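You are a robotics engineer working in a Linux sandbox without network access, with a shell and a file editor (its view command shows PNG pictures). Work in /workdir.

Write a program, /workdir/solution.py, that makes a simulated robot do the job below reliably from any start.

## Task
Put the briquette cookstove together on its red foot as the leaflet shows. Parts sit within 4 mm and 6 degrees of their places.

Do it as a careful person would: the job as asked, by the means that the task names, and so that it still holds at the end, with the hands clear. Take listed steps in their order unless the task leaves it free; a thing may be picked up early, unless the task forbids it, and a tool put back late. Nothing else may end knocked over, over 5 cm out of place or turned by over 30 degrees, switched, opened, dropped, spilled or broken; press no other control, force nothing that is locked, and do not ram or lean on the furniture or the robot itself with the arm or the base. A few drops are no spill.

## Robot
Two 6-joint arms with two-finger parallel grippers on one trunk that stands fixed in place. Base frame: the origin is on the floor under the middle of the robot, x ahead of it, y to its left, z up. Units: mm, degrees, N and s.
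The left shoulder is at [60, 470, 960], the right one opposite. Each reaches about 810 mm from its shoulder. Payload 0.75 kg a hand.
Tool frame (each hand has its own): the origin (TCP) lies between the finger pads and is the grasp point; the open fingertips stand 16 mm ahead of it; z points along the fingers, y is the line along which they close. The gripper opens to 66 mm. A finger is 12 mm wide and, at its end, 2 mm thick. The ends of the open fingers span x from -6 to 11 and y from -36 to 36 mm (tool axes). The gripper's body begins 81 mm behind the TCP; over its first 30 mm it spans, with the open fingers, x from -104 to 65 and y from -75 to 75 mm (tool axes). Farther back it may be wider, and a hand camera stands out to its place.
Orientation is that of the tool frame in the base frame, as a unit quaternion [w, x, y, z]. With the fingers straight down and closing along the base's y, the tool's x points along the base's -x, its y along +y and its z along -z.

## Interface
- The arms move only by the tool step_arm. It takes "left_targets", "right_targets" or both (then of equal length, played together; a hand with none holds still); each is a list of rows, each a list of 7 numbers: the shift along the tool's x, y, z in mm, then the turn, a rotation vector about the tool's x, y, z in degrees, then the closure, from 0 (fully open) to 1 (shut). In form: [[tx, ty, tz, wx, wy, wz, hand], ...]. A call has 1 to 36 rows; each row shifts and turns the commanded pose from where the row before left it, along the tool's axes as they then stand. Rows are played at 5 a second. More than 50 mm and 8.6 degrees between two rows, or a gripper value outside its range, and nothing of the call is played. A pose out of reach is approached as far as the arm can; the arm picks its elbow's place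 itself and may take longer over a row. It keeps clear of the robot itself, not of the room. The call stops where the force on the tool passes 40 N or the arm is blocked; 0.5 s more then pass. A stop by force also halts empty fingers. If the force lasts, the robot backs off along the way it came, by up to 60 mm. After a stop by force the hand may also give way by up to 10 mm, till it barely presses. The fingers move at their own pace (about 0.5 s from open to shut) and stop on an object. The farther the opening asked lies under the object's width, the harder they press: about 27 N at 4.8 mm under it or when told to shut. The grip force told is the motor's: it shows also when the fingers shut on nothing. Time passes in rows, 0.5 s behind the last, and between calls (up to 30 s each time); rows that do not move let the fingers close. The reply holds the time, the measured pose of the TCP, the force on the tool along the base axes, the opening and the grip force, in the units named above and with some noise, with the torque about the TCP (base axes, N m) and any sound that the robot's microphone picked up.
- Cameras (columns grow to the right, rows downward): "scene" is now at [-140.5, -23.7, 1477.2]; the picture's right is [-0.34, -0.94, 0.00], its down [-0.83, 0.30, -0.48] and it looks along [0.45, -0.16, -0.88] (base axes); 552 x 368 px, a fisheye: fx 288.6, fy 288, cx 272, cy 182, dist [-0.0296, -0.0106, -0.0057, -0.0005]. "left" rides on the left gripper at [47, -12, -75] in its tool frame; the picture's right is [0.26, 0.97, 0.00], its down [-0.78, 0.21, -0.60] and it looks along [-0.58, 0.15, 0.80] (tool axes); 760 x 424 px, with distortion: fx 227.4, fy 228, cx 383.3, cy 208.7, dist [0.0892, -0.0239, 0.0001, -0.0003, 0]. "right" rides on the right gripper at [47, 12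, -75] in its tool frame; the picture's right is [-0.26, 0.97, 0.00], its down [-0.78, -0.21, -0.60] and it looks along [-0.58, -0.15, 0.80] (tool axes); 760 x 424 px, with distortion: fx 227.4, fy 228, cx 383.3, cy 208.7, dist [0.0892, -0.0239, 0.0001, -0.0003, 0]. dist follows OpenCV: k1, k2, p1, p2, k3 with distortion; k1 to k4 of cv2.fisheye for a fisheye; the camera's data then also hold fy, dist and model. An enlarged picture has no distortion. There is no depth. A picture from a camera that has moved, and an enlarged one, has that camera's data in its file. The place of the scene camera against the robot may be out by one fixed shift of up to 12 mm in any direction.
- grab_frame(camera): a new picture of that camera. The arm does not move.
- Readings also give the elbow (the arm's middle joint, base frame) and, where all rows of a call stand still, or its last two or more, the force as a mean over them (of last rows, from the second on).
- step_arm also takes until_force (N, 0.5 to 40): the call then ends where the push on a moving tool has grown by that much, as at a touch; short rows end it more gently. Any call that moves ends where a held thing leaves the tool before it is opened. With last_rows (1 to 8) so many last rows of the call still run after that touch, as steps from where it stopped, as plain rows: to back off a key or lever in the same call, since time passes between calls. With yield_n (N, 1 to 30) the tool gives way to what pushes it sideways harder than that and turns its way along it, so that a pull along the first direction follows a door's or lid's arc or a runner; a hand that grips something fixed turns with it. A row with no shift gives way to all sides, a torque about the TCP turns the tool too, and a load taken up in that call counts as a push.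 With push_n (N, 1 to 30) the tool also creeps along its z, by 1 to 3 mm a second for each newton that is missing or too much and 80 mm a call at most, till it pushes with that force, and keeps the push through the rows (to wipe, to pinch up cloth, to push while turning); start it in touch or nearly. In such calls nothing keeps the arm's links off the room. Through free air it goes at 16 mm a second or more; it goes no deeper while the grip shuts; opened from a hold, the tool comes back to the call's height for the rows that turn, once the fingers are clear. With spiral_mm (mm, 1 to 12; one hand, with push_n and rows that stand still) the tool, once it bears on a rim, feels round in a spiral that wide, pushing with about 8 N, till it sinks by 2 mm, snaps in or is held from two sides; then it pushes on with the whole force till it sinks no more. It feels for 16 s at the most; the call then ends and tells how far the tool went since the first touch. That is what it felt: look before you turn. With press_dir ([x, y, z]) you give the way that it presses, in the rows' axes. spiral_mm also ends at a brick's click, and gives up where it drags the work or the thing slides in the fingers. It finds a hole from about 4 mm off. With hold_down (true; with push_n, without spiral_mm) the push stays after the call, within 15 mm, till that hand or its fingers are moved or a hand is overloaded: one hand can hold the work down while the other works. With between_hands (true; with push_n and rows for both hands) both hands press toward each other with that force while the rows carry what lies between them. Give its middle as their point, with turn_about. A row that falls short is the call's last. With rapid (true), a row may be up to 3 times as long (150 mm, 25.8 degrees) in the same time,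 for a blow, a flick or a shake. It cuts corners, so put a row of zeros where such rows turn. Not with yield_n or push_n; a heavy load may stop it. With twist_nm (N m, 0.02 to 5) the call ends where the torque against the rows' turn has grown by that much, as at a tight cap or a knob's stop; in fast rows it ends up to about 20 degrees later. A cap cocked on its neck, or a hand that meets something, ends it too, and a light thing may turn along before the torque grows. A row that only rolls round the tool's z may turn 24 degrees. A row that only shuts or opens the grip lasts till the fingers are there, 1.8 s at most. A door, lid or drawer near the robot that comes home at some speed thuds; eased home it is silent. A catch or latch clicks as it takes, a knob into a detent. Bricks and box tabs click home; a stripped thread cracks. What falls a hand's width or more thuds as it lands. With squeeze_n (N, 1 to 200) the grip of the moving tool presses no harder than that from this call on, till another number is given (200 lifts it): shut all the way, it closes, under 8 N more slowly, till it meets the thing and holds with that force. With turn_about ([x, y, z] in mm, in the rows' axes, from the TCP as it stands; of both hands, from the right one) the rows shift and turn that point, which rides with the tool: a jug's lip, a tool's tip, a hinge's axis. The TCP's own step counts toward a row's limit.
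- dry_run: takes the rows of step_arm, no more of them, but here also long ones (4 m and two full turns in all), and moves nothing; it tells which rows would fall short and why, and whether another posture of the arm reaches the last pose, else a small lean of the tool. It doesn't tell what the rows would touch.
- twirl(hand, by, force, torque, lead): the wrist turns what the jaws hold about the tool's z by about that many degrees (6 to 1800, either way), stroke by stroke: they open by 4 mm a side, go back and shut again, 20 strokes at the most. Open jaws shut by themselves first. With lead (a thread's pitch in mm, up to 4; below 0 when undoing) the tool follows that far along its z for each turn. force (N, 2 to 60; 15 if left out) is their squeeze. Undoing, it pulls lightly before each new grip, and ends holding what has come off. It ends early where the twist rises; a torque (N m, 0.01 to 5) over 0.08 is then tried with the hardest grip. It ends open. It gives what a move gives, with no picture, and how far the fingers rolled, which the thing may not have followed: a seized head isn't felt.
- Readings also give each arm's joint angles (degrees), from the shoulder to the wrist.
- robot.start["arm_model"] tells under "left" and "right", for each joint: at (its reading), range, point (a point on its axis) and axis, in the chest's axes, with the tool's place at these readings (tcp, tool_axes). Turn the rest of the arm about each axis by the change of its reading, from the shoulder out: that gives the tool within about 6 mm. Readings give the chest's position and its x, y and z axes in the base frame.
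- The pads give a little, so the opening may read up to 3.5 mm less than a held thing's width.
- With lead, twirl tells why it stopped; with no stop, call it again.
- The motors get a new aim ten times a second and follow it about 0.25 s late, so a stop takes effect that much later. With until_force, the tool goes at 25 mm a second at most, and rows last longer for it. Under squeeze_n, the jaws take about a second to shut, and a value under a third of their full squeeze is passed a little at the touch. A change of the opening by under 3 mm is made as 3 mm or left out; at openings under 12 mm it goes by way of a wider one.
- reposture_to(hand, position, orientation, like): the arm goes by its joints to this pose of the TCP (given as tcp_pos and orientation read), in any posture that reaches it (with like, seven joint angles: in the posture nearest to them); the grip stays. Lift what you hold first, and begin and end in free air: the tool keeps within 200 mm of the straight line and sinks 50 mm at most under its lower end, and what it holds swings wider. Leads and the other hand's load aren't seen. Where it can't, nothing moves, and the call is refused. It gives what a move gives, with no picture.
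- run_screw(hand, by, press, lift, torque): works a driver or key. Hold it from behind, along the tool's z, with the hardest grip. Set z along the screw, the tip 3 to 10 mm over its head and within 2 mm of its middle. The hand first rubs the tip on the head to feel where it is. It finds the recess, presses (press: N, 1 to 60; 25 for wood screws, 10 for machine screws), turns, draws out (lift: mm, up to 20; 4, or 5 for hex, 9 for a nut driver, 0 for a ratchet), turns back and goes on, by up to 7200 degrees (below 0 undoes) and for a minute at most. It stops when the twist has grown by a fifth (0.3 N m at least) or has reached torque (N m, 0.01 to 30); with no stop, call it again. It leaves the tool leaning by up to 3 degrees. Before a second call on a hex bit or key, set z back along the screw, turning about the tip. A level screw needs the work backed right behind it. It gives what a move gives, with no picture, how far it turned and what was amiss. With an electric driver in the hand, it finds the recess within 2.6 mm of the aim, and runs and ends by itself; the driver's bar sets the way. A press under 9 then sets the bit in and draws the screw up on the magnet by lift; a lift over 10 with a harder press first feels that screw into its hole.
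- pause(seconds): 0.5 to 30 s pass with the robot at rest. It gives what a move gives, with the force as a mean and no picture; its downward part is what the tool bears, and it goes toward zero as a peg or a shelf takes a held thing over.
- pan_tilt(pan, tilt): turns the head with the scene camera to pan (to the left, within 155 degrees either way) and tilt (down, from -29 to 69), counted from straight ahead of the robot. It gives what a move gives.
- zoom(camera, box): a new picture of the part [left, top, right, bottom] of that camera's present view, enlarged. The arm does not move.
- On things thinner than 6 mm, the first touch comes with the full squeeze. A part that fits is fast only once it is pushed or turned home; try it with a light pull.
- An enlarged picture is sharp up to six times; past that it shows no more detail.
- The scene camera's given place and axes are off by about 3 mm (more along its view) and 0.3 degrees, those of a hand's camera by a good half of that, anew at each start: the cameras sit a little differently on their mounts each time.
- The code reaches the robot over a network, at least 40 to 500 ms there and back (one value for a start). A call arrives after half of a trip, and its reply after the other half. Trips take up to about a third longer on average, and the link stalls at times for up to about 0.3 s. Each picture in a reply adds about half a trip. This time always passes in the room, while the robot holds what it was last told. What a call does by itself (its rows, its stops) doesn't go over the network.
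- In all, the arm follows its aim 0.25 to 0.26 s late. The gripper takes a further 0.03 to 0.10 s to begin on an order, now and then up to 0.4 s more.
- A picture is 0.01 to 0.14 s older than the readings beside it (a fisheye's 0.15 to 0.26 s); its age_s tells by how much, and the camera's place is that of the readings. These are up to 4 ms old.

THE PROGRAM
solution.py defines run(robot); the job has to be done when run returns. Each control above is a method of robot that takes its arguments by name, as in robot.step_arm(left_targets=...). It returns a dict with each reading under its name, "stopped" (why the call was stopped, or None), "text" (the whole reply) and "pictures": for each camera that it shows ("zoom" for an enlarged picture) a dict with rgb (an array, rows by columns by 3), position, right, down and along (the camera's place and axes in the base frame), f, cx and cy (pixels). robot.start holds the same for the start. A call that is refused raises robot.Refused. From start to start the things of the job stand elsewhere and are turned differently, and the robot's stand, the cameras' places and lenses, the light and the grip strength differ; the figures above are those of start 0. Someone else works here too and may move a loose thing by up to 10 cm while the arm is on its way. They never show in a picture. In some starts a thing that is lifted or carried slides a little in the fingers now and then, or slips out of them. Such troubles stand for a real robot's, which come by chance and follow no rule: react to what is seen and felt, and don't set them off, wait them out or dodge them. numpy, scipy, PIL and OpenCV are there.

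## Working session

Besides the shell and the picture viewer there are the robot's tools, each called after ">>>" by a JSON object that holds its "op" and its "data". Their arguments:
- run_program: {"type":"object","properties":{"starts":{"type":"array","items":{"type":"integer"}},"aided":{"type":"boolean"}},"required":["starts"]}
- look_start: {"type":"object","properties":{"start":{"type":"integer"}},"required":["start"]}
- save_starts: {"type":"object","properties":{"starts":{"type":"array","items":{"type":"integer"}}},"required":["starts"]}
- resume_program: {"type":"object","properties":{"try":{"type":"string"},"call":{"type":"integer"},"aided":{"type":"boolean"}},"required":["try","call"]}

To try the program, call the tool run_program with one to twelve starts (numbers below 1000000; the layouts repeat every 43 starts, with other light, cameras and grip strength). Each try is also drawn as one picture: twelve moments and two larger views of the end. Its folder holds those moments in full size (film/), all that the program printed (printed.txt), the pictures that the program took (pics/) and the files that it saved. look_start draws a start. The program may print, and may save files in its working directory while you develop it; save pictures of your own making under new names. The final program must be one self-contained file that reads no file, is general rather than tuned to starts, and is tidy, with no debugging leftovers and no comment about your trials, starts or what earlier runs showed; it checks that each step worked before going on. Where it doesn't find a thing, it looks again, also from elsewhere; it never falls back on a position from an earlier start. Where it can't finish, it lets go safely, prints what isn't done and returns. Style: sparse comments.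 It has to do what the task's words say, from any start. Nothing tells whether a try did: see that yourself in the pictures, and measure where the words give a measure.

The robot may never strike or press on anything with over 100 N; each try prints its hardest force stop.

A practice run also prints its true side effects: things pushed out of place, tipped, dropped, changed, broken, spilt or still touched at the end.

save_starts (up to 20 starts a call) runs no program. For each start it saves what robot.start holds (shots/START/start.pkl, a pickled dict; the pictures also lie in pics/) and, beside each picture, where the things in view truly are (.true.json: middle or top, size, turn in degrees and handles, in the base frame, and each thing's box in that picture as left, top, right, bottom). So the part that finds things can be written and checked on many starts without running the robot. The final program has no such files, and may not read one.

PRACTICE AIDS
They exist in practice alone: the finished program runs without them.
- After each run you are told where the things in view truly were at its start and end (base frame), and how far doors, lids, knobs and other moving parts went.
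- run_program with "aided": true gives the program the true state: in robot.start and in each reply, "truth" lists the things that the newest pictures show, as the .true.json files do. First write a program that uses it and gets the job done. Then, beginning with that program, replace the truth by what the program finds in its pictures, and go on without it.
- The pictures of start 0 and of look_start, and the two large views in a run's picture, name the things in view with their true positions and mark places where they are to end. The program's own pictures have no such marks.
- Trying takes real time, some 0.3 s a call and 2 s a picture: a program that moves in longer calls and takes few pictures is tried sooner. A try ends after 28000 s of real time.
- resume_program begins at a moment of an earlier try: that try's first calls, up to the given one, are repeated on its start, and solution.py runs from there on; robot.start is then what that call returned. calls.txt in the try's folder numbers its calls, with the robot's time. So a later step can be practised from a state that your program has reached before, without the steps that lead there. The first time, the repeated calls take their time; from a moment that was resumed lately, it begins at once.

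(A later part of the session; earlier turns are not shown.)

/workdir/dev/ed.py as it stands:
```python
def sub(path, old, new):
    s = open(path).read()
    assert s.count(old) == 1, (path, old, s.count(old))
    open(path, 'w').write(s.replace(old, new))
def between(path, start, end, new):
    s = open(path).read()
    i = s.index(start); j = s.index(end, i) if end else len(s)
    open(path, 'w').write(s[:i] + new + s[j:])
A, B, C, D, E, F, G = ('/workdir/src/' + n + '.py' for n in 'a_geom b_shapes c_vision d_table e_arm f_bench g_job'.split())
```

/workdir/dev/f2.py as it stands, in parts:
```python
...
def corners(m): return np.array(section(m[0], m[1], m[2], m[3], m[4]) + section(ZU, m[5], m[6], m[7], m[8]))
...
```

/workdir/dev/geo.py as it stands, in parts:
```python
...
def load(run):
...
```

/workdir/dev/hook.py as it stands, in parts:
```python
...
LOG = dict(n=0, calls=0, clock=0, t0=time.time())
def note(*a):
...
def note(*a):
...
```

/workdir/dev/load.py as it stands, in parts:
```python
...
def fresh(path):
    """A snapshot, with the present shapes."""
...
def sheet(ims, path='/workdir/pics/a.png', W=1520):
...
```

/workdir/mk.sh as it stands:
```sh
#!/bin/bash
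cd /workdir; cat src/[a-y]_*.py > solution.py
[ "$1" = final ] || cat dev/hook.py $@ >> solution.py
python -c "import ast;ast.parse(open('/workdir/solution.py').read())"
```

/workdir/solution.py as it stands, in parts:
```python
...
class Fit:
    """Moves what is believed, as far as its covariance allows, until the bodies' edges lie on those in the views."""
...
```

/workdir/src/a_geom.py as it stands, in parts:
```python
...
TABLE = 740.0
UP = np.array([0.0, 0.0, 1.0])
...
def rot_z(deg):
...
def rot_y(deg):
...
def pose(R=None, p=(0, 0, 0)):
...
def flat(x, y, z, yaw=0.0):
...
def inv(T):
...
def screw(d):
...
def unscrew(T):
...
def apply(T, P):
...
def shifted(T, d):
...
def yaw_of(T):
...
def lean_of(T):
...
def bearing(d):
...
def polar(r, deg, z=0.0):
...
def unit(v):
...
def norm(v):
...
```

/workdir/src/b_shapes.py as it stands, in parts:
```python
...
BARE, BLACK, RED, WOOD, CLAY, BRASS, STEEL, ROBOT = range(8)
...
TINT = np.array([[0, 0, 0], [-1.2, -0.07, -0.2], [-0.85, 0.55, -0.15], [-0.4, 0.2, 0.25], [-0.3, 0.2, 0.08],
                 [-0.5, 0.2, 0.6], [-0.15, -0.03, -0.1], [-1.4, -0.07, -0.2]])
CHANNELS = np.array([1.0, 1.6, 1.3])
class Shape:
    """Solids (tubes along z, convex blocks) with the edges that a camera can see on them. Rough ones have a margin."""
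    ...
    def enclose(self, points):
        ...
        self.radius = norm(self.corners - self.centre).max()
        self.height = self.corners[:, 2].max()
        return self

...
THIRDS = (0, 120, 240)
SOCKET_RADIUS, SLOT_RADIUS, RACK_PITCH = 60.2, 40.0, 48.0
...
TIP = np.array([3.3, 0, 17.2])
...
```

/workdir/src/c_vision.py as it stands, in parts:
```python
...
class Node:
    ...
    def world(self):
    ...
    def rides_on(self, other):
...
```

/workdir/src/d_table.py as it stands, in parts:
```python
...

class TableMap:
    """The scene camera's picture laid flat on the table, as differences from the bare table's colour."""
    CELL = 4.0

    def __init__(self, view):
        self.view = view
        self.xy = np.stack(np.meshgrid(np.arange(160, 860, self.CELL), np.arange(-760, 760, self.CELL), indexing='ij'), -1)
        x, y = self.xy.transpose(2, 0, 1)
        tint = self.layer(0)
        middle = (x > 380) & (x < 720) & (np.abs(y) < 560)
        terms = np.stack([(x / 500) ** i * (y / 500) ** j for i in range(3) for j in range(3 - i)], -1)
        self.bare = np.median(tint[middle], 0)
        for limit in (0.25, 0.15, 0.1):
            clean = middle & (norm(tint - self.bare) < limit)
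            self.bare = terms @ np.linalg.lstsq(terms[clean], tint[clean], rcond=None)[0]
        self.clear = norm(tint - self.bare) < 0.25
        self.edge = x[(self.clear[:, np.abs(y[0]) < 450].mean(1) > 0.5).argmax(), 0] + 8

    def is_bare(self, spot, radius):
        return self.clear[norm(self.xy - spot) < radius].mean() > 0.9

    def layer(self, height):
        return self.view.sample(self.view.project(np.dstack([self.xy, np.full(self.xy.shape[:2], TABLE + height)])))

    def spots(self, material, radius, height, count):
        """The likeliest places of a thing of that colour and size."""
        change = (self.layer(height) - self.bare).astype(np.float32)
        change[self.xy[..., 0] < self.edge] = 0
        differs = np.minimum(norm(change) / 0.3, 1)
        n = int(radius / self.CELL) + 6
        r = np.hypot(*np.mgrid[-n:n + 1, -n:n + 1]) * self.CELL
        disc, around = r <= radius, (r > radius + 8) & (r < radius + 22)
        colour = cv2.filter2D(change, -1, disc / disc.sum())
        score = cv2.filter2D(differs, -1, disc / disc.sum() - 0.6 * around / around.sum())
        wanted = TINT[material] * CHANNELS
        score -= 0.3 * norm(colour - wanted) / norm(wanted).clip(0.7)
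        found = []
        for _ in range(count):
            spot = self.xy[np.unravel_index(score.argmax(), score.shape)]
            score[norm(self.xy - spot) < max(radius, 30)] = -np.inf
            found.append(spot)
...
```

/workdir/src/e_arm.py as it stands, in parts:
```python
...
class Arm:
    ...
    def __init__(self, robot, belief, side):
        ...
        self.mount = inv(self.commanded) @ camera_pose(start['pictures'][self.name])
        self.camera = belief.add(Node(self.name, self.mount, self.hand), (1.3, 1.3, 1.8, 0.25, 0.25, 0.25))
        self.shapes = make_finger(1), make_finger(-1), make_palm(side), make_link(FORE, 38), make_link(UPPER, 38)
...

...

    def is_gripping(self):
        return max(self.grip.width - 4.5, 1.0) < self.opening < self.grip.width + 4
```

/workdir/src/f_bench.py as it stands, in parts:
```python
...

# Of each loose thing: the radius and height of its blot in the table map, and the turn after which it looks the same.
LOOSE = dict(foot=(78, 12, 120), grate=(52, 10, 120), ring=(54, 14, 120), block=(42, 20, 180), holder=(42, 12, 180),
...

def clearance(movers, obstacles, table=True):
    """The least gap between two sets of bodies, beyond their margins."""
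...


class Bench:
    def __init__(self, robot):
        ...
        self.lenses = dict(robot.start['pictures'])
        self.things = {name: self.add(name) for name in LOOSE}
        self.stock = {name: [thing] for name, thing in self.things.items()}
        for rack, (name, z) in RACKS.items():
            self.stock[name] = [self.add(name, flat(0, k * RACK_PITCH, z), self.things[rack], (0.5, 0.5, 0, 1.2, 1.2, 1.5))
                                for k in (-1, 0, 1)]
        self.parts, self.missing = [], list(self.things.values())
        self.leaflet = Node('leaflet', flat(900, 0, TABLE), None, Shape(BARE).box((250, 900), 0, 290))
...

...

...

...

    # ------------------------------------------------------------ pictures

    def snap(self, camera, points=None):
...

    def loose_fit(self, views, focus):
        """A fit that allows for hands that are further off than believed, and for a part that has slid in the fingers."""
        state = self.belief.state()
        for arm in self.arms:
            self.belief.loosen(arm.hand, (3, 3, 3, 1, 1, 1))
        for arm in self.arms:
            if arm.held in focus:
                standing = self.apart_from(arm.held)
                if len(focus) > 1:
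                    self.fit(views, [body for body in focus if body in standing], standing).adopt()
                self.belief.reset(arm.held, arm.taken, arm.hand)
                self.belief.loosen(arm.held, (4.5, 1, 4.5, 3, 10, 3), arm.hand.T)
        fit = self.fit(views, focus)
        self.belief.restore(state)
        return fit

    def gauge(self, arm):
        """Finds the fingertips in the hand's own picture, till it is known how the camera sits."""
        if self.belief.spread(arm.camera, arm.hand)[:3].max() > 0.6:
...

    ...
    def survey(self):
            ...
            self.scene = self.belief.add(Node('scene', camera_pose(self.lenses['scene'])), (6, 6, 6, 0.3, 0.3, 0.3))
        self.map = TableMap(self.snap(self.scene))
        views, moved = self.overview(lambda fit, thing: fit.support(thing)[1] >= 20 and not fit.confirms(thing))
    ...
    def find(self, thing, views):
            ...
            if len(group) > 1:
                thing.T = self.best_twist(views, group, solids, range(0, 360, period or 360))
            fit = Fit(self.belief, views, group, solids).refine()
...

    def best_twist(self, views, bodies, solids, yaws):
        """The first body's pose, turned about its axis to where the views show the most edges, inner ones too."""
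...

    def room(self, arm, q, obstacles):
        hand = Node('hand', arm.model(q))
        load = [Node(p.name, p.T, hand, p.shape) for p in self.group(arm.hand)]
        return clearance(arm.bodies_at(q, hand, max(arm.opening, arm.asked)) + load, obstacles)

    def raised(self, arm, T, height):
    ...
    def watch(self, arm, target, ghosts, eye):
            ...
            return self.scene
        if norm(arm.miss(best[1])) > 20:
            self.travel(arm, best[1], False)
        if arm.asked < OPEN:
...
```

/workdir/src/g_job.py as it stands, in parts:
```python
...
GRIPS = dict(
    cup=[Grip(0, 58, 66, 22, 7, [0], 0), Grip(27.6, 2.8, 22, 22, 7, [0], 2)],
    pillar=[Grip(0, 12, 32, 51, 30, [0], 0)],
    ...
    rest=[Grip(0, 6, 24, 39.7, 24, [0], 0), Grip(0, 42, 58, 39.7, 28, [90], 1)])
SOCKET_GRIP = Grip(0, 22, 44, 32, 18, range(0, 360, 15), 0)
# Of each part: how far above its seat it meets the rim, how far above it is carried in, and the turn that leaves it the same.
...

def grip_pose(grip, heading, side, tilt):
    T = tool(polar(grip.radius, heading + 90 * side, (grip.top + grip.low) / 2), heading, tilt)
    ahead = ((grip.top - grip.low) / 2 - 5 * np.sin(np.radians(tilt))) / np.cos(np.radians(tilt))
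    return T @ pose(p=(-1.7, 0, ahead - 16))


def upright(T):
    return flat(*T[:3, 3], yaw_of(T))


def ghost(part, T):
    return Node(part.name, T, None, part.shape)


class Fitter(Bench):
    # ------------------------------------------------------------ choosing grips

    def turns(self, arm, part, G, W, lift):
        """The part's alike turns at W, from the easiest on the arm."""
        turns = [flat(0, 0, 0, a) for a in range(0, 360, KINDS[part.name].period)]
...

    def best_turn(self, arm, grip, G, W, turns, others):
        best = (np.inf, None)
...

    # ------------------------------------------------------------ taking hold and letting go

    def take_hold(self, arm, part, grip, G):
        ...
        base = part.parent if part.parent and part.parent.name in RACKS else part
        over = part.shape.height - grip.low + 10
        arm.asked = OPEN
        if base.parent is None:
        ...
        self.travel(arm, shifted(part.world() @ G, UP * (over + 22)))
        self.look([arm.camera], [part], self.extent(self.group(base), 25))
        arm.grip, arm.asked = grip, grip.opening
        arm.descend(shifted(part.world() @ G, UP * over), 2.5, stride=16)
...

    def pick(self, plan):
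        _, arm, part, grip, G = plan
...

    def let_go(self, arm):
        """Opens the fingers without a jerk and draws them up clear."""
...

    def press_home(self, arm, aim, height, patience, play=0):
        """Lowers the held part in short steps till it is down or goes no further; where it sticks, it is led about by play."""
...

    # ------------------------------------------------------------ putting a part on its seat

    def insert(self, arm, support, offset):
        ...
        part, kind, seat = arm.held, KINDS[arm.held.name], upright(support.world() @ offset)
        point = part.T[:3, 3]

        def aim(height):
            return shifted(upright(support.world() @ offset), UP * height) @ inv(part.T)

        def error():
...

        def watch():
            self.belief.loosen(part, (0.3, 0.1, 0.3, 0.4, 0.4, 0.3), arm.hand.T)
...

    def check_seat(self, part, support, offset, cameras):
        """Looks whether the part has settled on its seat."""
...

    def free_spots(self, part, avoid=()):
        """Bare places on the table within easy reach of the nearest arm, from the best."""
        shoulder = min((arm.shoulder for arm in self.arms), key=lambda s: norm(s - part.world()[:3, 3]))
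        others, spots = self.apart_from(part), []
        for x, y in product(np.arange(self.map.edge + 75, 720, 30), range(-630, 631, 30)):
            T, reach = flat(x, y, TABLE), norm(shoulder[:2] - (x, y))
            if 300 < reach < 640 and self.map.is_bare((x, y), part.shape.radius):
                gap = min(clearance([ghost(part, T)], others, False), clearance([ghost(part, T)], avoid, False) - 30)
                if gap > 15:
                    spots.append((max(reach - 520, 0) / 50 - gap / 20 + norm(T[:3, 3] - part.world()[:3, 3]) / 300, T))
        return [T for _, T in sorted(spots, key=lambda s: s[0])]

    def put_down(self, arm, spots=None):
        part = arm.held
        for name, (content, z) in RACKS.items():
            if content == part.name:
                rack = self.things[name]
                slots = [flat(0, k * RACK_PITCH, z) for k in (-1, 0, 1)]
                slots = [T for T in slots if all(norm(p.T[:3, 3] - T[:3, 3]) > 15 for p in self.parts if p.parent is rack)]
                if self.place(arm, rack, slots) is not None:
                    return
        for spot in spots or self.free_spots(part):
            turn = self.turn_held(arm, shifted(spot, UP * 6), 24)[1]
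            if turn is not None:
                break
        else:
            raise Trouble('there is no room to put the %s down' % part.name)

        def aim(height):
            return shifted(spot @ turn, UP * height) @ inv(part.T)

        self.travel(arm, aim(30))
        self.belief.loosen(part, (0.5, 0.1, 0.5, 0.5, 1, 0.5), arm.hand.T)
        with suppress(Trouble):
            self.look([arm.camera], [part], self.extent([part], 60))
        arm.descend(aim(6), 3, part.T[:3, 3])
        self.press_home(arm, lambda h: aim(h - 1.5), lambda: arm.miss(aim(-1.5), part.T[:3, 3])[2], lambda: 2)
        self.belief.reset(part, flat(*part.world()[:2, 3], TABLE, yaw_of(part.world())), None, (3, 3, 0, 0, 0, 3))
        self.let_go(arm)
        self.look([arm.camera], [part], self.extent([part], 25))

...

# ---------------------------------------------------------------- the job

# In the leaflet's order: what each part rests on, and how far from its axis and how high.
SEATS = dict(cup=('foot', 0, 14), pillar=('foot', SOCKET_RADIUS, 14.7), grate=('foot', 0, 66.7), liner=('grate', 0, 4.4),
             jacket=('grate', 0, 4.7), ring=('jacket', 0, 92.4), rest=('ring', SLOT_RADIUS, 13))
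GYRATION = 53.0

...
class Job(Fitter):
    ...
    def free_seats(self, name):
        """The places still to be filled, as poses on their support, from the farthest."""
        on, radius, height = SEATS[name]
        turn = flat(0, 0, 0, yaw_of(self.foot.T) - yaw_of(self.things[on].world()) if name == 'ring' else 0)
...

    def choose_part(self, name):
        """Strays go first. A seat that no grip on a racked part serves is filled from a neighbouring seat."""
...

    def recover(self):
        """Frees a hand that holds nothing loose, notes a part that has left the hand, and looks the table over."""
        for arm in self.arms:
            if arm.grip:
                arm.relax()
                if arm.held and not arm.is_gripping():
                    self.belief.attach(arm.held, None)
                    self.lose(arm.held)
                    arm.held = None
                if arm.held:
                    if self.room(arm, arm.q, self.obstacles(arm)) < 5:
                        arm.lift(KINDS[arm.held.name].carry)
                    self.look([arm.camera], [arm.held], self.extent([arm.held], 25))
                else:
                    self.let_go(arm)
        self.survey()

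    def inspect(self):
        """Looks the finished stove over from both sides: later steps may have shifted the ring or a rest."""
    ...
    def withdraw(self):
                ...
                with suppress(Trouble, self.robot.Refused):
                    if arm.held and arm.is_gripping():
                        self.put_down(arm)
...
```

```bash
cd /workdir && cat > /tmp/e2.py <<'EOF'
exec(open('/workdir/dev/ed.py').read())
between(D, 'class TableMap:', None, '''class TableMap:
    """A picture laid flat on the table, as differences from the bare table's colour."""
    CELL = 4.0

    def __init__(self, view, solids):
        self.view = view
        self.xy = np.stack(np.meshgrid(np.arange(160, 860, self.CELL), np.arange(-760, 760, self.CELL), indexing='ij'), -1)
        x, y = self.xy.transpose(2, 0, 1)
        tint, seen = self.layer(0, solids)
        middle = seen & (x > 380) & (x < 720) & (np.abs(y) < 560)
        terms = np.stack([(x / 500) ** i * (y / 500) ** j for i in range(3) for j in range(3 - i)], -1)
        self.bare = np.median(tint[middle], 0)
        for limit in (0.25, 0.15, 0.1):
            clean = middle & (norm(tint - self.bare) < limit)
            self.bare = terms @ np.linalg.lstsq(terms[clean], tint[clean], rcond=None)[0]
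        self.clear = norm(tint - self.bare) < 0.25
        self.edge = x[(self.clear[:, np.abs(y[0]) < 450].mean(1) > 0.5).argmax(), 0] + 8

    def is_bare(self, spot, radius):
        return self.clear[norm(self.xy - spot) < radius].mean() > 0.9

    def layer(self, height, solids):
        """The colours at that height over the table, and where no known solid is in the line of sight."""
        P, eye = np.dstack([self.xy, np.full(self.xy.shape[:2], TABLE + height)]), self.view.camera.world()[:3, 3]
        uv, free = self.view.project(P), np.isinf(first_hit(solids, eye, unit(P - eye).reshape(-1, 3), 3.0)[0])
        return self.view.sample(uv), self.view.inside(uv) & free.reshape(P.shape[:2])

    def spots(self, material, radius, height, solids, edge, count=8):
        """The likeliest places of a thing of that colour and size."""
        tint, seen = self.layer(height, solids)
        change = ((tint - self.bare) * (seen & (self.xy[..., 0] > edge))[..., None]).astype(np.float32)
        differs = np.minimum(norm(change) / 0.3, 1)
        n = int(radius / self.CELL) + 6
        r = np.hypot(*np.mgrid[-n:n + 1, -n:n + 1]) * self.CELL
        disc, around = r <= radius, (r > radius + 8) & (r < radius + 22)
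        colour = cv2.filter2D(change, -1, disc / disc.sum())
        score = cv2.filter2D(differs, -1, disc / disc.sum() - 0.6 * around / around.sum())
        wanted = TINT[material] * CHANNELS
        score -= 0.3 * norm(colour - wanted) / norm(wanted).clip(0.7)
        found = []
        for _ in range(count):
            spot = self.xy[np.unravel_index(score.argmax(), score.shape)]
            score[norm(self.xy - spot) < max(radius, 30)] = -np.inf
            found.append(spot)
        return found
''')

between(F, '# Of each loose thing:', 'def clearance', '''# Of each thing: the radius and height of its blot when it is loose on the table, and the turn after which it looks the same.
BLOTS = dict(foot=(78, 12, 120), grate=(52, 10, 120), ring=(54, 14, 120), block=(42, 20, 180), holder=(42, 12, 180),
             liner=(42, 36, 0), jacket=(56, 50, 0), cup=(30, 11, 0), pillar=(12, 6, 360), rest=(18, 5, 360))
# In the leaflet's order: what each part rests on, and how far from its axis and how high.
SEATS = dict(cup=('foot', 0, 14), pillar=('foot', SOCKET_RADIUS, 14.7), grate=('foot', 0, 66.7), liner=('grate', 0, 4.4),
             jacket=('grate', 0, 4.7), ring=('jacket', 0, 92.4), rest=('ring', SLOT_RADIUS, 13))
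# The slender parts stand in a rack, at this height; out of it they lie flat.
RACKS = dict(block=('pillar', 6), holder=('rest', 10))
LAYS = dict(pillar=pose(rot_y(90), (-31, 0, 5.8)), rest=pose(rot_y(90) @ rot_z(90), (-31, 0, 3)))
LOOKOUTS = (430, 400, 0), (480, 150, -25)


def on_table(thing, x, y, yaw):
    return flat(x, y, TABLE, yaw) @ LAYS.get(thing.name, np.eye(4))


def ghost(part, T):
    return Node(part.name, T, None, part.shape)


''')
sub(F, '''        self.things = {name: self.add(name) for name in LOOSE}
''', '''        self.things = {name: self.add(name) for name in BLOTS if name not in LAYS}
''')
sub(F, '''        for rack, (name, z) in RACKS.items():
            self.stock[name] = [self.add(name, flat(0, k * RACK_PITCH, z), self.things[rack], (0.5, 0.5, 0, 1.2, 1.2, 1.5))
                                for k in (-1, 0, 1)]
''', '''        for name in LAYS:
            rack = self.rack_of(name)
            self.stock[name] = [self.add(name, T, rack, (0.5, 0.5, 0, 1.2, 1.2, 1.5)) for T in self.places(name, rack)]
''')
sub(F, '''    # ------------------------------------------------------------ pictures
''', '''    def rack_of(self, name):
        return next((self.things[rack] for rack, (content, _) in RACKS.items() if content == name), None)

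    def places(self, name, support):
        """Where such parts stand on that rack or support."""
        if support.name in RACKS:
            return [flat(0, k * RACK_PITCH, RACKS[support.name][1]) for k in (-1, 0, 1)]
        _, radius, height = SEATS[name]
        turn = flat(0, 0, 0, yaw_of(self.things['foot'].T) - yaw_of(support.world()) if name == 'ring' else 0)
        return [turn @ pose(rot_z(a), polar(radius, a, height)) for a in (THIRDS if radius else (0,))]

    def vacant(self, name, support):
        taken = [p.T[:3, 3] for p in self.parts if p.name == name and p.parent is support]
        return [T for T in self.places(name, support) if all(norm(T[:3, 3] - p) > 25 for p in taken)]

    def set_loose(self, thing, T, shift, turn):
        self.belief.reset(thing, T, None)
        self.belief.stir(thing, shift, turn)

    # ------------------------------------------------------------ pictures
''')
between(F, '    def loose_fit(', '    def gauge(', '''    def loose_fit(self, views, focus):
        """A fit that allows for hands that are further off than believed, and for a part that has slid in the fingers."""
        state, holder, fits = self.belief.state(), next((arm for arm in self.arms if arm.held in focus), None), []
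        for arm in self.arms:
            self.belief.loosen(arm.hand, (3, 3, 3, 1, 1, 1))
        if holder and len(focus) > 1:
            self.fit(views, [body for body in focus if body is not holder.held], self.apart_from(holder.held)).adopt()
        for slide in (0, -9, -18, 9):
            if holder:
                self.belief.reset(holder.held, holder.taken @ flat(0, 0, slide), holder.hand)
                self.belief.loosen(holder.held, (4.5, 1, 4.5, 3, 10, 3), holder.hand.T)
            fits.append(self.fit(views, focus))
            if fits[-1].merit > 0.85 or not holder:
                break
        self.belief.restore(state)
        return max(fits, key=lambda f: f.merit)

''')
between(F, '        self.map = TableMap(self.snap(self.scene))', '    def best_twist(', '''        self.map = TableMap(self.snap(self.scene), self.solids())
        views, moved = self.overview(lambda fit, thing: fit.support(thing)[1] >= 20 and not fit.confirms(thing))
        for thing in moved:
            self.lose(thing)
        self.seek(self.map, views)
        for (x, y, heading), arm in product(LOOKOUTS, self.arms):
            if self.missing and not arm.held:
                self.travel(arm, tool((x, y * arm.side, 1030), heading * arm.side, 0))
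                views = [self.snap(arm.camera)]
                Fit(self.belief, views, self.parts, self.solids()).search().refine().undo().adopt()
                self.seek(TableMap(views[0], self.solids()), views)
                self.park(arm)
        for thing in self.missing:
            raise Trouble('the %s is not to be found' % thing.name)

    def lose(self, thing):
        self.parts = self.apart_from(thing)
        self.missing.append(thing)

    def seek(self, table, views):
        for thing in list(self.missing):
            group = [thing] + [p for parts in self.stock.values() for p in parts
                               if p is not thing and p.rides_on(thing) and p not in self.missing]
            state = self.belief.state()
            if (thing.parent and self.find_in_place(group, table.view.camera)) or self.find_on_table(group, table, views):
                self.parts += group
                self.missing.remove(thing)
            else:
                self.belief.restore(state)

    def find_in_place(self, group, camera):
        """A part that got away may stand in a free place nearby, or lean in its mouth."""
        part, state, best = group[0], self.belief.state(), (0.7, None)
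        last, solids = part.world()[:3, 3], self.solids() + group
        for support in {self.rack_of(part.name), self.things[SEATS[part.name][0]]} & set(self.parts):
            for offset in self.vacant(part.name, support):
                if norm((apply(support.world(), offset[:3, 3]) - last)[:2]) < 60:
                    views = [self.snap(camera, self.extent([ghost(part, support.world() @ offset)], 35))]
                    for rise, spread, bonus in ((0, (1, 1, 1, 1.5, 1.5, 3), 0.1), (9, (1.5, 1.5, 4, 12, 12, 5), 0)):
                        self.belief.reset(part, shifted(offset, UP * rise), support, spread)
                        fit = Fit(self.belief, views, self.parts + group, solids).search().refine()
                        share = fit.confirms(part) * fit.support(part)[0] + bonus
                        best = max(best, (share, fit.undo()), key=lambda b: b[0])
                        self.belief.restore(state)
        return best[1] and best[1].adopt()

    def find_on_table(self, group, table, views):
        thing, solids, guesses, best = group[0], self.solids() + group, [], (0, None)
        (radius, height, period), last = BLOTS[thing.name], thing.world()[:2, 3]
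        spots = table.spots(thing.shape.material, radius, height, self.solids(), self.map.edge)
        for spot in sorted(spots, key=lambda s: norm(s - last) > 40):
            if any(norm(other.T[:2, 3] - spot) < 40 for other in self.loose()):
                continue
            view = min(views, key=lambda v: norm(v.project(np.r_[spot, TABLE]) - v.size / 2))
            for yaw in range(0, period or 1, 30):
                self.set_loose(thing, on_table(thing, *spot, yaw), 22, 10 if period else 0)
                fit = Fit(self.belief, [view], group, solids).search(1200).refine((5, 2.5, 1.5))
                share, count = fit.support()
                guesses.append((share * min(count / 60, 1), thing.T))
                fit.undo()
            if max(share for share, _ in guesses) > 0.75:
                break
        for _, T in sorted(guesses, key=lambda g: -g[0])[:3]:
            self.set_loose(thing, T, 5, 3 if period else 0)
            views = [self.snap(table.view.camera, self.extent(group, 15))]
            rough = Fit(self.belief, views, group, solids).search(1200).refine((4, 2))
            if period == 120:
                thing.T = self.best_twist(views, [thing], solids, range(-60, 60, 3))
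            if len(group) > 1:
                thing.T = self.best_twist(views, group, solids, range(0, 360, period))
            fit = Fit(self.belief, views, group, solids).refine()
            share = fit.confirms(thing) * fit.support(thing)[0]
            note('find', thing.name, unscrew(thing.T), share, fit.support(thing)[1])
            best = max(best, (share, fit.undo()), key=lambda b: b[0])
            rough.undo()
            if share > 0.85:
                break
        return best[1] and best[1].adopt()

''')
sub(F, 'range(0, 360, period))', 'range(0, 360, period or 360))')
sub(F, '''    def room(self, arm, q, obstacles):''', '''    def room(self, arm, q, obstacles, table=True):''')
sub(F, '''+ load, obstacles)
''', '''+ load, obstacles, table)
''')
sub(F, '''        if norm(arm.miss(best[1])) > 20:
''', '''        if norm(unscrew(inv(arm.hand.T) @ best[1]) * (1, 1, 1, 5, 5, 5)) > 25:
''')

# ---- arm
sub(E, '''        self.camera = belief.add(Node(self.name, self.mount, self.hand), (1.3, 1.3, 1.8, 0.25, 0.25, 0.25))''',
       '''        self.camera = belief.add(Node(self.name, self.mount, self.hand), (1.4, 1.4, 2.2, 0.25, 0.25, 0.25))''')
between(E, '    def is_gripping(self):', None, '''    def is_gripping(self):
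        return max(self.grip.width - 4.5, 1.0) < self.opening < self.grip.width + 4

    def is_empty(self):
        return self.opening < 0.8

    def overlap(self):
        """The share of the pads' span that is still on the held part."""
        slid = apply(inv(self.held.T), TIP)[2] - apply(inv(self.taken), TIP)[2]
        return 1 - slid / (self.grip.top - self.grip.low)
''')

# ---- job
sub(G, "cup=[Grip(0, 58, 66, 22, 7, [0], 0), Grip(27.6, 2.8, 22, 22, 7, [0], 2)]", "cup=[Grip(0, 58, 66, 22, 8, [0], 0), Grip(27.6, 2.8, 22, 22, 8, [0], 2)]")
sub(G, '''SOCKET_GRIP =''', '''LYING_GRIPS = dict(pillar=[Grip(0, 12, 32, 10, 2.2, (0, 180), 0)], rest=[Grip(0, 42, 58, 6, 2.2, (0, 180), 0)])
SOCKET_GRIP =''')
between(G, 'def grip_pose(', 'class Fitter', '''def grip_pose(grip, heading, side, tilt):
    T = tool(polar(grip.radius, heading + 90 * side, (grip.top + grip.low) / 2), heading, tilt)
    ahead = ((grip.top - grip.low) / 2 - 5 * np.sin(np.radians(abs(tilt)))) / np.cos(np.radians(tilt))
    return T @ pose(p=ahead * UP - TIP)


def ways_to_hold(part):
    """Each grip on the part as it stands or lies, with its tilt and the hand's pose on the part."""
    lying = part.name in LAYS and lean_of(part.world()) > 60
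    for grip in (LYING_GRIPS if lying else GRIPS)[part.name]:
        for heading, side, tilt in product(grip.headings, (1, -1) if grip.radius else (1,), range(-36 * lying, 55, 9)):
            yield grip, tilt, (inv(LAYS[part.name]) if lying else np.eye(4)) @ grip_pose(grip, heading, side, tilt)


def upright(T):
    return flat(*T[:3, 3], yaw_of(T))


''')
between(G, '    def best_turn(', '    # ------------------------------------------------------------ taking hold', '''    def best_turn(self, arm, grip, G, W, turns, others, itself=()):
        best = (np.inf, None)
        for strain, S in turns:
            if strain >= best[0]:
                break
            way = [shifted(W @ S @ G, UP * z) for z in (0, 14, 28)]
            cost = strain + self.crowding(arm, way, grip.opening, others)
            if cost < best[0] and all(clearance(arm.bodies(T, grip.opening)[:3], itself, False) > 0 for T in way):
                best = (cost, S)
        return best

    def turn_held(self, arm, seat, carry):
        G = inv(arm.held.T)
        return self.best_turn(arm, arm.grip, G, seat, self.turns(arm, arm.held, G, seat, carry), self.apart_from(arm.held))

    def plan(self, parts, seat, carry):
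        """The arm, the part and the hand's pose on it that best suit both where the part stands and the seat."""
        options = []
        for arm, part in product(self.arms, parts):
            ends = (part.world(), 55), (seat, carry)
            if max(norm((W[:3, 3] - arm.shoulder)[:2]) for W, _ in ends) > 790:
                continue
            for grip, tilt, G in ways_to_hold(part):
                if clearance(arm.bodies_at(arm.q, Node('hand', G), grip.opening)[:3], [ghost(part, np.eye(4))], False) > 0:
                    turns = [self.turns(arm, part, G, *end) for end in ends]
                    cost = grip.dislike + (tilt / (20 if grip.radius else 35)) ** 2
                    options.append((cost + turns[0][0][0] + turns[1][0][0], Plan(cost, arm, part, grip, G), turns))
        best = Plan(np.inf, None, None, None, None)
        for least, (cost, arm, part, grip, G), turns in sorted(options, key=lambda o: o[0]):
            if least >= best.cost:
                break
            here, S = self.best_turn(arm, grip, G, part.world(), turns[0], [p for p in self.parts if p is not part], [part])
            if cost + here < best.cost:
                cost += here + self.best_turn(arm, grip, G, seat, turns[1], self.apart_from(part))[0]
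                best = Plan(cost, arm, part, grip, S @ G) if cost < best.cost else best
        return best

''')
sub(G, '''        over = part.shape.height - grip.low + 10
''', '''        over = self.extent([part])[:, 2].max() - apply(part.world() @ G, TIP)[2] + 12
''')
sub(G, '''        self.look([arm.camera], [part], self.extent(self.group(base), 25))
''', '''        self.gauge(arm)
        self.look([arm.camera], [part], self.extent(self.group(base), 25))
''')
between(G, '    def pick(self, plan):', '    def let_go(', '''    def draw_in(self, arm):
        """The shoulder does not lift cast iron at the end of its reach, so that is first slid nearer."""
        out = (apply(arm.frames(arm.q)[0], -130 * UP) - arm.shoulder) * (1, 1, 0)
        goal = shifted(arm.hand.T, 3 * UP - unit(out) * (norm(out) - 570))
        if norm(out) > 585 and self.room(arm, arm.reach(goal), self.obstacles(arm), False) > 3:
            note('draw in', norm(out))
            arm.straight(goal, 6)

    def pick(self, plan):
        _, arm, part, grip, G = plan
        note('plan', arm.name, part.name, plan.cost, 'width', grip.width, 'low', grip.low, 'tilt', 180 - lean_of(G))
        self.take_hold(arm, part, grip, G)
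        origin, slid = [] if part.parent else [part.T], unscrew(inv(part.world() @ G) @ arm.hand.T) * (1, 0, 1, 0, 1, 0)
        if part.parent and part.parent.name in RACKS:
            self.belief.stir(part.parent, 2, 1.5)
        arm.held, arm.taken = part, inv(G @ screw(slid))
        self.belief.reset(part, arm.taken, arm.hand)
        self.belief.loosen(part, (1.5, 1, 1.5, 2.5, 2.5, 2), arm.hand.T)
        if origin and part.shape.material == BLACK:
            self.draw_in(arm)
        arm.lift(42)
        self.check_hold(arm)
        if grip.radius and arm.overlap() < 0.5:
            self.put_down(arm, origin)
            raise Trouble('the %s slid in the fingers' % part.name)

    def check_hold(self, arm):
        if arm.is_empty():
            raise Trouble('the %s slipped out of the fingers' % arm.held.name)
        self.look([arm.camera], [arm.held], self.extent([arm.held], 25))
        note('held', unscrew(inv(arm.taken) @ arm.held.T), arm.opening)

''')
between(G, '    def press_home(', '    # ------------------------------------------------------------ putting a part on its seat', '''    def press_home(self, arm, aim):
        """Lowers the held part in short steps till it is down or goes no further."""
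        point, stalls = arm.held.T[:3, 3], 0
        height = arm.miss(aim(0), point)[2]
        while height > 0.8 and stalls < 2:
            arm.ease(aim(max(height - 3.5, -1.5)), point)
            before, height = height, arm.miss(aim(0), point)[2]
            stalls = stalls + 1 if before - height < 0.6 else 0
            note('   down', arm.miss(aim(0), point), arm.force)

''')
between(G, '        def watch():', '    def check_seat(', '''        def watch(touched=False):
            self.belief.loosen(part, (1.5, 0.3, 1.5, 2, 3, 1.5) if touched else (0.3, 0.1, 0.3, 0.4, 0.4, 0.3), arm.hand.T)
            self.belief.loosen(support, touched * np.array([0.3, 0.3, 0, 0, 0, 0.7]))
            self.look(cameras, [part, support], np.vstack([self.extent([part], 12), apply(seat, base * 1.3) - UP * 10]))
            note('align', error(), lean_of(part.world()))

        def is_in(depth):
            return error()[2] < max(kind.entry - depth, 2.2)

        base = part.shape.points[part.shape.points[:, 2] < 30]
        self.travel(arm, aim(kind.carry))
        ghosts = arm.bodies(aim(kind.entry + 6)) + arm.bodies()
        cameras = [arm.camera, self.watch(self.other(arm), apply(shifted(seat, UP * kind.entry), base), ghosts,
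                                          apply(aim(kind.entry), arm.mount[:3, 3]))]
        watch()
        arm.descend(aim(kind.carry - 10), 3, part.T[:3, 3])
        for _ in range(4):
            arm.descend(aim(kind.entry + 11), 2, part.T[:3, 3])
            watch()
            arm.descend(aim(kind.entry + 3.5), 1.1, part.T[:3, 3], 4)
            watch()
            if norm(error()[:2]) > 1.4:
                arm.descend(aim(kind.entry + 3), 1.1, part.T[:3, 3], 4)
            arm.free_lag = arm.lag
            self.press_home(arm, aim)
            watch(True)
            if not is_in(8):
                arm.wiggle(3)
                note('   wiggled')
                watch(True)
                if is_in(1) and not is_in(8):
                    self.press_home(arm, aim)
                    watch(True)
            if is_in(5):
                return cameras
            arm.relax()
            arm.straight(aim(kind.entry + 18))
        raise Trouble('the %s does not go into its place' % part.name)

''')
sub(G, '''        point = part.T[:3, 3]

        def aim(height):
            return shifted(upright(support''', '''
        def aim(height):
            return shifted(upright(support''')
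between(G, '    def free_spots(', '# ---------------------------------------------------------------- the job', '''    def free_spots(self, part, avoid=()):
        """Poses on the bare table within easy reach of the nearest arm, from the best."""
        shoulder = min((arm.shoulder for arm in self.arms), key=lambda s: norm(s - part.world()[:3, 3]))
        others, spots, easy = self.apart_from(part), [], 400 if part.name in LAYS else 520
        for x, y in product(np.arange(self.map.edge + 75, 720, 30), range(-630, 631, 30)):
            out = (x, y) - shoulder[:2]
            T = on_table(part, x, y, bearing(out))
            if 300 < norm(out) < 640 and self.map.is_bare((x, y), part.shape.radius):
                gap = min(clearance([ghost(part, T)], others, False), clearance([ghost(part, T)], avoid, False) - 30)
                if gap > 15:
                    spots.append((max(norm(out) - easy, 0) / 50 - gap / 20 + norm(T[:3, 3] - part.world()[:3, 3]) / 300, T))
        return [T for _, T in sorted(spots, key=lambda s: s[0])]

    def put_down(self, arm, spots=()):
        """Puts the held part on one of these spots, in its rack, or wherever there is room."""
        part, rack = arm.held, self.rack_of(arm.held.name)
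        if rack and not spots and self.place(arm, rack, self.vacant(part.name, rack)) is not None:
            return
        for spot in [*spots, *self.free_spots(part)]:
            turn = self.turn_held(arm, shifted(spot, UP * 6), 24)[1]
            if turn is not None:
                break
        else:
            raise Trouble('there is no room to put the %s down' % part.name)

        def aim(height):
            return shifted(spot @ turn, UP * (height - 1.5)) @ inv(part.T)

        self.travel(arm, aim(30))
        self.belief.loosen(part, (0.5, 0.1, 0.5, 0.5, 1, 0.5), arm.hand.T)
        with suppress(Trouble):
            self.look([arm.camera], [part], self.extent([part], 60))
        arm.descend(aim(8), 3, part.T[:3, 3])
        arm.free_lag = arm.lag
        self.press_home(arm, aim)
        self.set_loose(part, shifted(spot @ turn, arm.miss(aim(0), part.T[:3, 3]) * (1, 1, 0)), 3, 3)
        self.let_go(arm)
        self.look([arm.camera], [part], self.extent([part], 25))

    def put_aside(self, part, avoid=()):
        for turn, spot in product((0, 60, -60) if part.name in LAYS else (0,), self.free_spots(part, avoid)[:30:3]):
            spot = pose(rot_z(turn) @ spot[:3, :3], spot[:3, 3])
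            plan = self.plan([part], spot, 30)
            if plan.arm:
                self.pick(plan)
                return self.put_down(plan.arm, [spot] + self.free_spots(part, avoid))
        raise Trouble('no grip on the %s serves' % part.name)


''')
between(G, "# In the leaflet's order: what", "GYRATION", "")
between(G, '''        on, radius, height = SEATS[name]''', '    def choose_part(', '''        support, taken = self.things[SEATS[name][0]], [T[:3, 3] for part, T in self.seated.items() if part.name == name]
        shoulder = self.serving('block' if name == 'pillar' else 'holder').shoulder
        return sorted((T for T in self.places(name, support) if all(norm(T[:3, 3] - p) > 20 for p in taken)),
                      key=lambda T: -norm(apply(support.world(), T[:3, 3]) - shoulder))

''')
between(G, '    def recover(self):', '    def inspect(self):', '''    def recover(self):
        """Frees a hand that holds nothing loose, notes a part that has left the hand, and looks the table over."""
        for arm in self.arms:
            if arm.grip:
                arm.relax()
                if arm.held and arm.is_empty():
                    self.belief.attach(arm.held, self.scene)
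                    self.lose(arm.held)
                    arm.held = None
                if arm.held:
                    if self.room(arm, arm.q, self.obstacles(arm)) < 5:
                        arm.lift(KINDS[arm.held.name].carry)
                    self.check_hold(arm)
                else:
                    self.let_go(arm)
        self.survey()

''')
sub(G, '''                    if arm.held and arm.is_gripping():''', '''                    if arm.held and not arm.is_empty():''')
sub(B, '''        self.height = self.corners[:, 2].max()
''', '')
EOF
python /tmp/e2.py && ./mk.sh && grep -n "height\b" src/*.py | grep "shape.height"; cat > dev/g2.py <<'EOF'
exec(open('/workdir/dev/load.py').read())
run,snap=sys.argv[1:3]
s=fresh('/workdir/runs/%s/%s'%(run,snap)); job=s['job']; views=s['views']
st=pickle.load(open('/workdir/shots/%s/start.pkl'%run.split('start')[1],'rb'))
open('log.txt','w')
for arm in job.arms:
    b=arm.bodies(None,66); v=View(st['pictures'][arm.name],arm.camera)
    Fit(job.belief,[v],b[:2],b).search().refine().undo().adopt()
arm=next(a for a in job.arms if a.held); part=arm.held
if len(sys.argv)>3: arm.opening=float(sys.argv[3])
print(arm.opening)
n=LOG['n']
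vs=[v for v in views if v.camera is arm.camera]
job.fit(vs,[part],[part])
f=job.loose_fit(vs,[part]); f.adopt(); print(f.merit, unscrew(inv(arm.taken)@part.T))
print(open('log.txt').read())
sheet([np.array(Image.open('look%03d.jpg'%i)) for i in range(n+1,LOG['n']+1)])
EOF
python dev/g2.py 019_start3 snap0295_trouble.pkl 6.7
```

```text
6.7
0.9462279293739968 [ -2.6  -0.  -15.6   0.5   0.6   0. ]
  0    0    look001 pillar [1.7] |l 0.90/39 d0.0,0.1 all 0.90 firm 0.52
  0    0    look002 pillar [16.6] |l 0.95/63 d15.9,0.8 all 0.94 firm 0.47
```

View /workdir/pics/a.png

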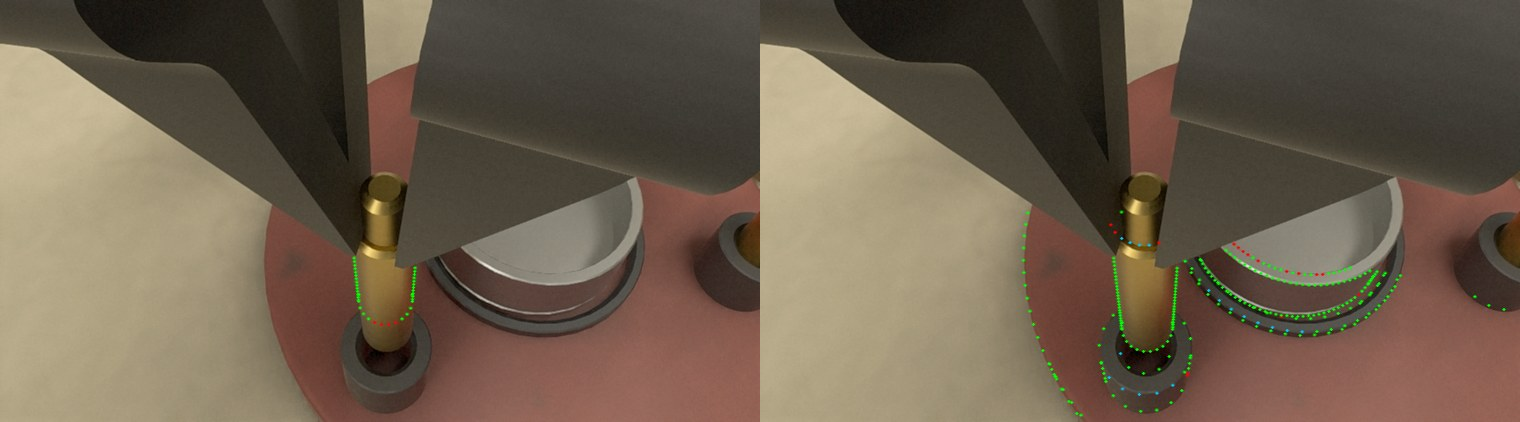

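```bash
cd /workdir && cat >> dev/load.py <<'EOF'
def render(view, solids, step=2):
    """The model's materials over a zoomed picture."""
    u, v = np.meshgrid(np.arange(0, view.size[0], step), np.arange(0, view.size[1], step)); C = view.camera.world()
    rays = unit(np.stack([(u - view.pic['cx']) / view.f, (v - view.pic['cy']) / view.f, np.ones_like(u)], -1)).reshape(-1, 3) @ C[:3, :3].T
    m = first_hit(solids, C[:3, 3], rays, 0)[1].reshape(u.shape)
    col = np.array([(128,128,128),(0,0,255),(255,0,0),(200,150,50),(255,128,128),(255,255,0),(0,255,255),(255,0,255)])[m]
    im = (.75 * 255 * (view.pic['rgb'] / 255.) ** .6 + .25 * cv2.resize(col.astype(np.uint8), tuple(view.size), interpolation=0)).astype(np.uint8)
    return im[::-1, ::-1] if view.size[0] == 760 else im
EOF
cat >> dev/g2.py <<'EOF'
sheet([np.array(Image.open('look%03d.jpg'%LOG['n'])),render(vs[0],job.solids())])
print(apply(arm.camera.T,(0,0,0)))
EOF
python dev/g2.py 019_start3 snap0295_trouble.pkl 6.7
```

```text
6.7
0.9462279293739968 [ -2.6  -0.  -15.6   0.5   0.6   0. ]
  0    0    look001 pillar [1.7] |l 0.90/39 d0.0,0.1 all 0.90 firm 0.52
  0    0    look002 pillar [16.6] |l 0.95/63 d15.9,0.8 all 0.94 firm 0.47

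[ 49.1 -15.4 -74.5]
```

View /workdir/pics/a.png

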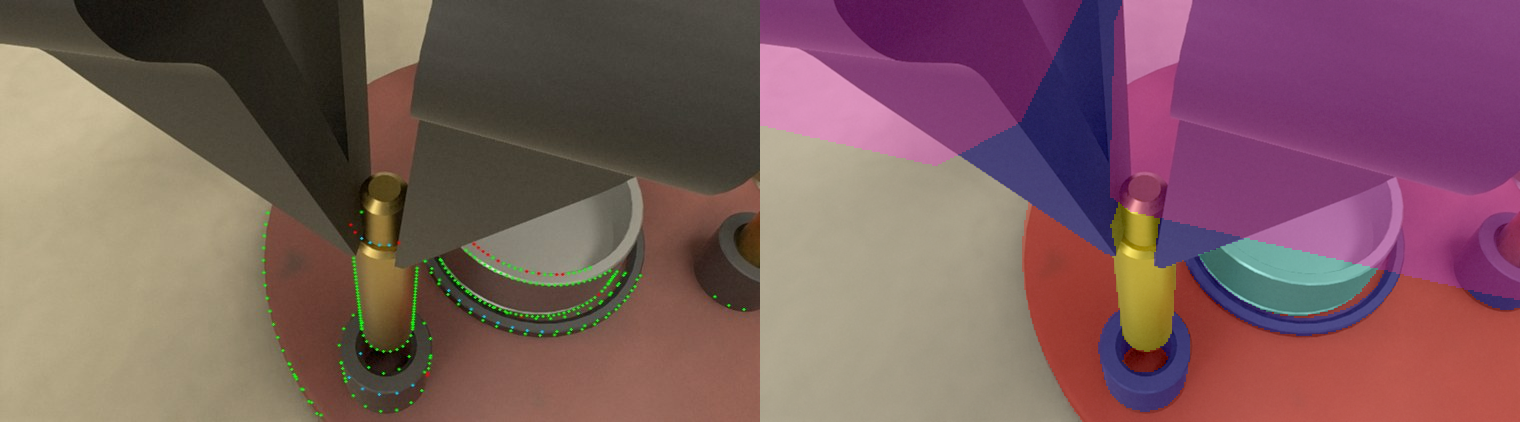

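```bash
cd /workdir && cat > dev/f4.py <<'E'
exec(open('/workdir/dev/load.py').read())
m,E=pickle.load(open('/workdir/dev/finger_fit.pkl','rb'))
d=[d for d in pickle.load(open('/workdir/runs/021_start0/fingers.pkl','rb')) if d['side']>0 and not d['zoom'] and d['opening']>60][0]
v=View(d['pic'],None); C=d['mount']@screw(E[2])
def ray(p):
    uv=np.array([759,423])-((np.array(p)+.5)/2-.5); X=np.array([0,0,1.])
    for _ in range(200): X[:2]+=(uv-v.pixels(X))/v.f*.5
    return C[:3,:3]@X
for sd,pts in ((-1,[(1105,489),(1150,490),(1200,508),(1280,521),(1340,510),(1400,475),(1450,410),(1473,330),(1462,275),(1230,38),(1190,42),(1150,85)]),(1,[(385,335),(340,322),(260,308),(200,290),(150,250),(117,190),(122,130),(145,100)])):
    for p in pts:
        r=ray(p); o=C[:3,3]; n=np.array([0,sd,.098]); c=33-.11+.098*17.26
        print(sd,p,o+r*(c-n@o)/(n@r))
E
python dev/f4.py
```

```text
-1 (1105, 489) [ 18.2 -38.  -35. ]
-1 (1150, 490) [ 20.6 -38.4 -39.2]
-1 (1200, 508) [ 23.8 -38.7 -42.4]
-1 (1280, 521) [ 26.7 -39.1 -46.5]
-1 (1340, 510) [ 27.3 -39.4 -49.3]
-1 (1400, 475) [ 26.8 -39.7 -52.1]
-1 (1450, 410) [ 24.9 -40.  -54.8]
-1 (1473, 330) [ 21.9 -40.2 -57. ]
-1 (1462, 275) [ 19.  -40.3 -57.9]
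-1 (1230, 38) [-16.9 -40.2 -57.8]
-1 (1190, 42) [-23.8 -40.  -55.7]
-1 (1150, 85) [-26.2 -39.6 -51.4]
1 (385, 335) [ 18.   38.  -35.1]
1 (340, 322) [ 20.5  38.4 -38.9]
1 (260, 308) [ 24.6  38.9 -43.6]
1 (200, 290) [ 26.6  39.2 -46.9]
1 (150, 250) [ 26.6  39.5 -50.5]
1 (117, 190) [ 25.   39.9 -54.2]
1 (122, 130) [ 21.7  40.1 -56.8]
1 (145, 100) [ 19.   40.2 -57.7]
```

```bash
cd /workdir && cat > /tmp/e3.py <<'EOF'
exec(open('/workdir/dev/ed.py').read())
between(B, '        (TIP[2], TIP[0] - 5', '    finger = Shape(BLACK', '''        (TIP[2], TIP[0] - 5, TIP[0] + 5, -0.1, 1.5), (-35, -20.3, 18.1, 5, 25.8),
        (-37, -20, 17, 6.5, 26), (-47, -25, 26, 7.5, 33), (-54, -26, 24.5, 8.2, 33), (-59, -23, 18, 8.7, 33),
        (-60, -23, 18, 8.7, 31), (-81, -23, 18, 8.7, 31)))
''')
EOF
python /tmp/e3.py; python dev/g2.py 019_start3 snap0295_trouble.pkl 6.7; cp pics/a.png pics/b.png; ls runs/019_start13/snap* runs/019_start8/snap*; python dev/g2.py 019_start13 snap0306_trouble.pkl 6.7; python -c "
from PIL import Image; import numpy as np
Image.fromarray(np.vstack([np.array(Image.open('/workdir/pics/'+n+'.png')) for n in 'ba'])).save('/workdir/pics/a.png')"
```

```text
6.7
0.9645038710135663 [ -1.5   0.5 -19.5   1.3  -1.1   0.4]
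  0    0    look001 pillar [1.7] |l 0.71/56 d0.2,1.2 all 0.71 firm 0.19
  0    0    look002 pillar [16.6] |l 0.77/47 d2.1,2.8 all 0.89 firm 0.19
  0    0    look003 pillar [17.9] |l 0.99/78 d10.6,1.8 all 0.94 firm 0.96

[ 49.1 -15.3 -74.5]
runs/019_start13/snap0045_trouble.pkl
runs/019_start13/snap0154_released.pkl
runs/019_start13/snap0204_released.pkl
runs/019_start13/snap0263_released.pkl
runs/019_start13/snap0306_trouble.pkl
runs/019_start8/snap0116_released.pkl
runs/019_start8/snap0163_released.pkl
runs/019_start8/snap0214_released.pkl
runs/019_start8/snap0264_trouble.pkl
6.7
0.8949893390191898 [-12.8  -0.6  -8.4  -0.7  17.    0.5]
  0    0    look001 pillar [2.8] |l 0.74/74 d0.6,0.5 all 0.74 firm 0.34
  0    0    look002 pillar [16.7] |l 0.86/70 d15.4,17.0 all 0.93 firm 0.26

[ 45.5 -14.7 -73.5]
```

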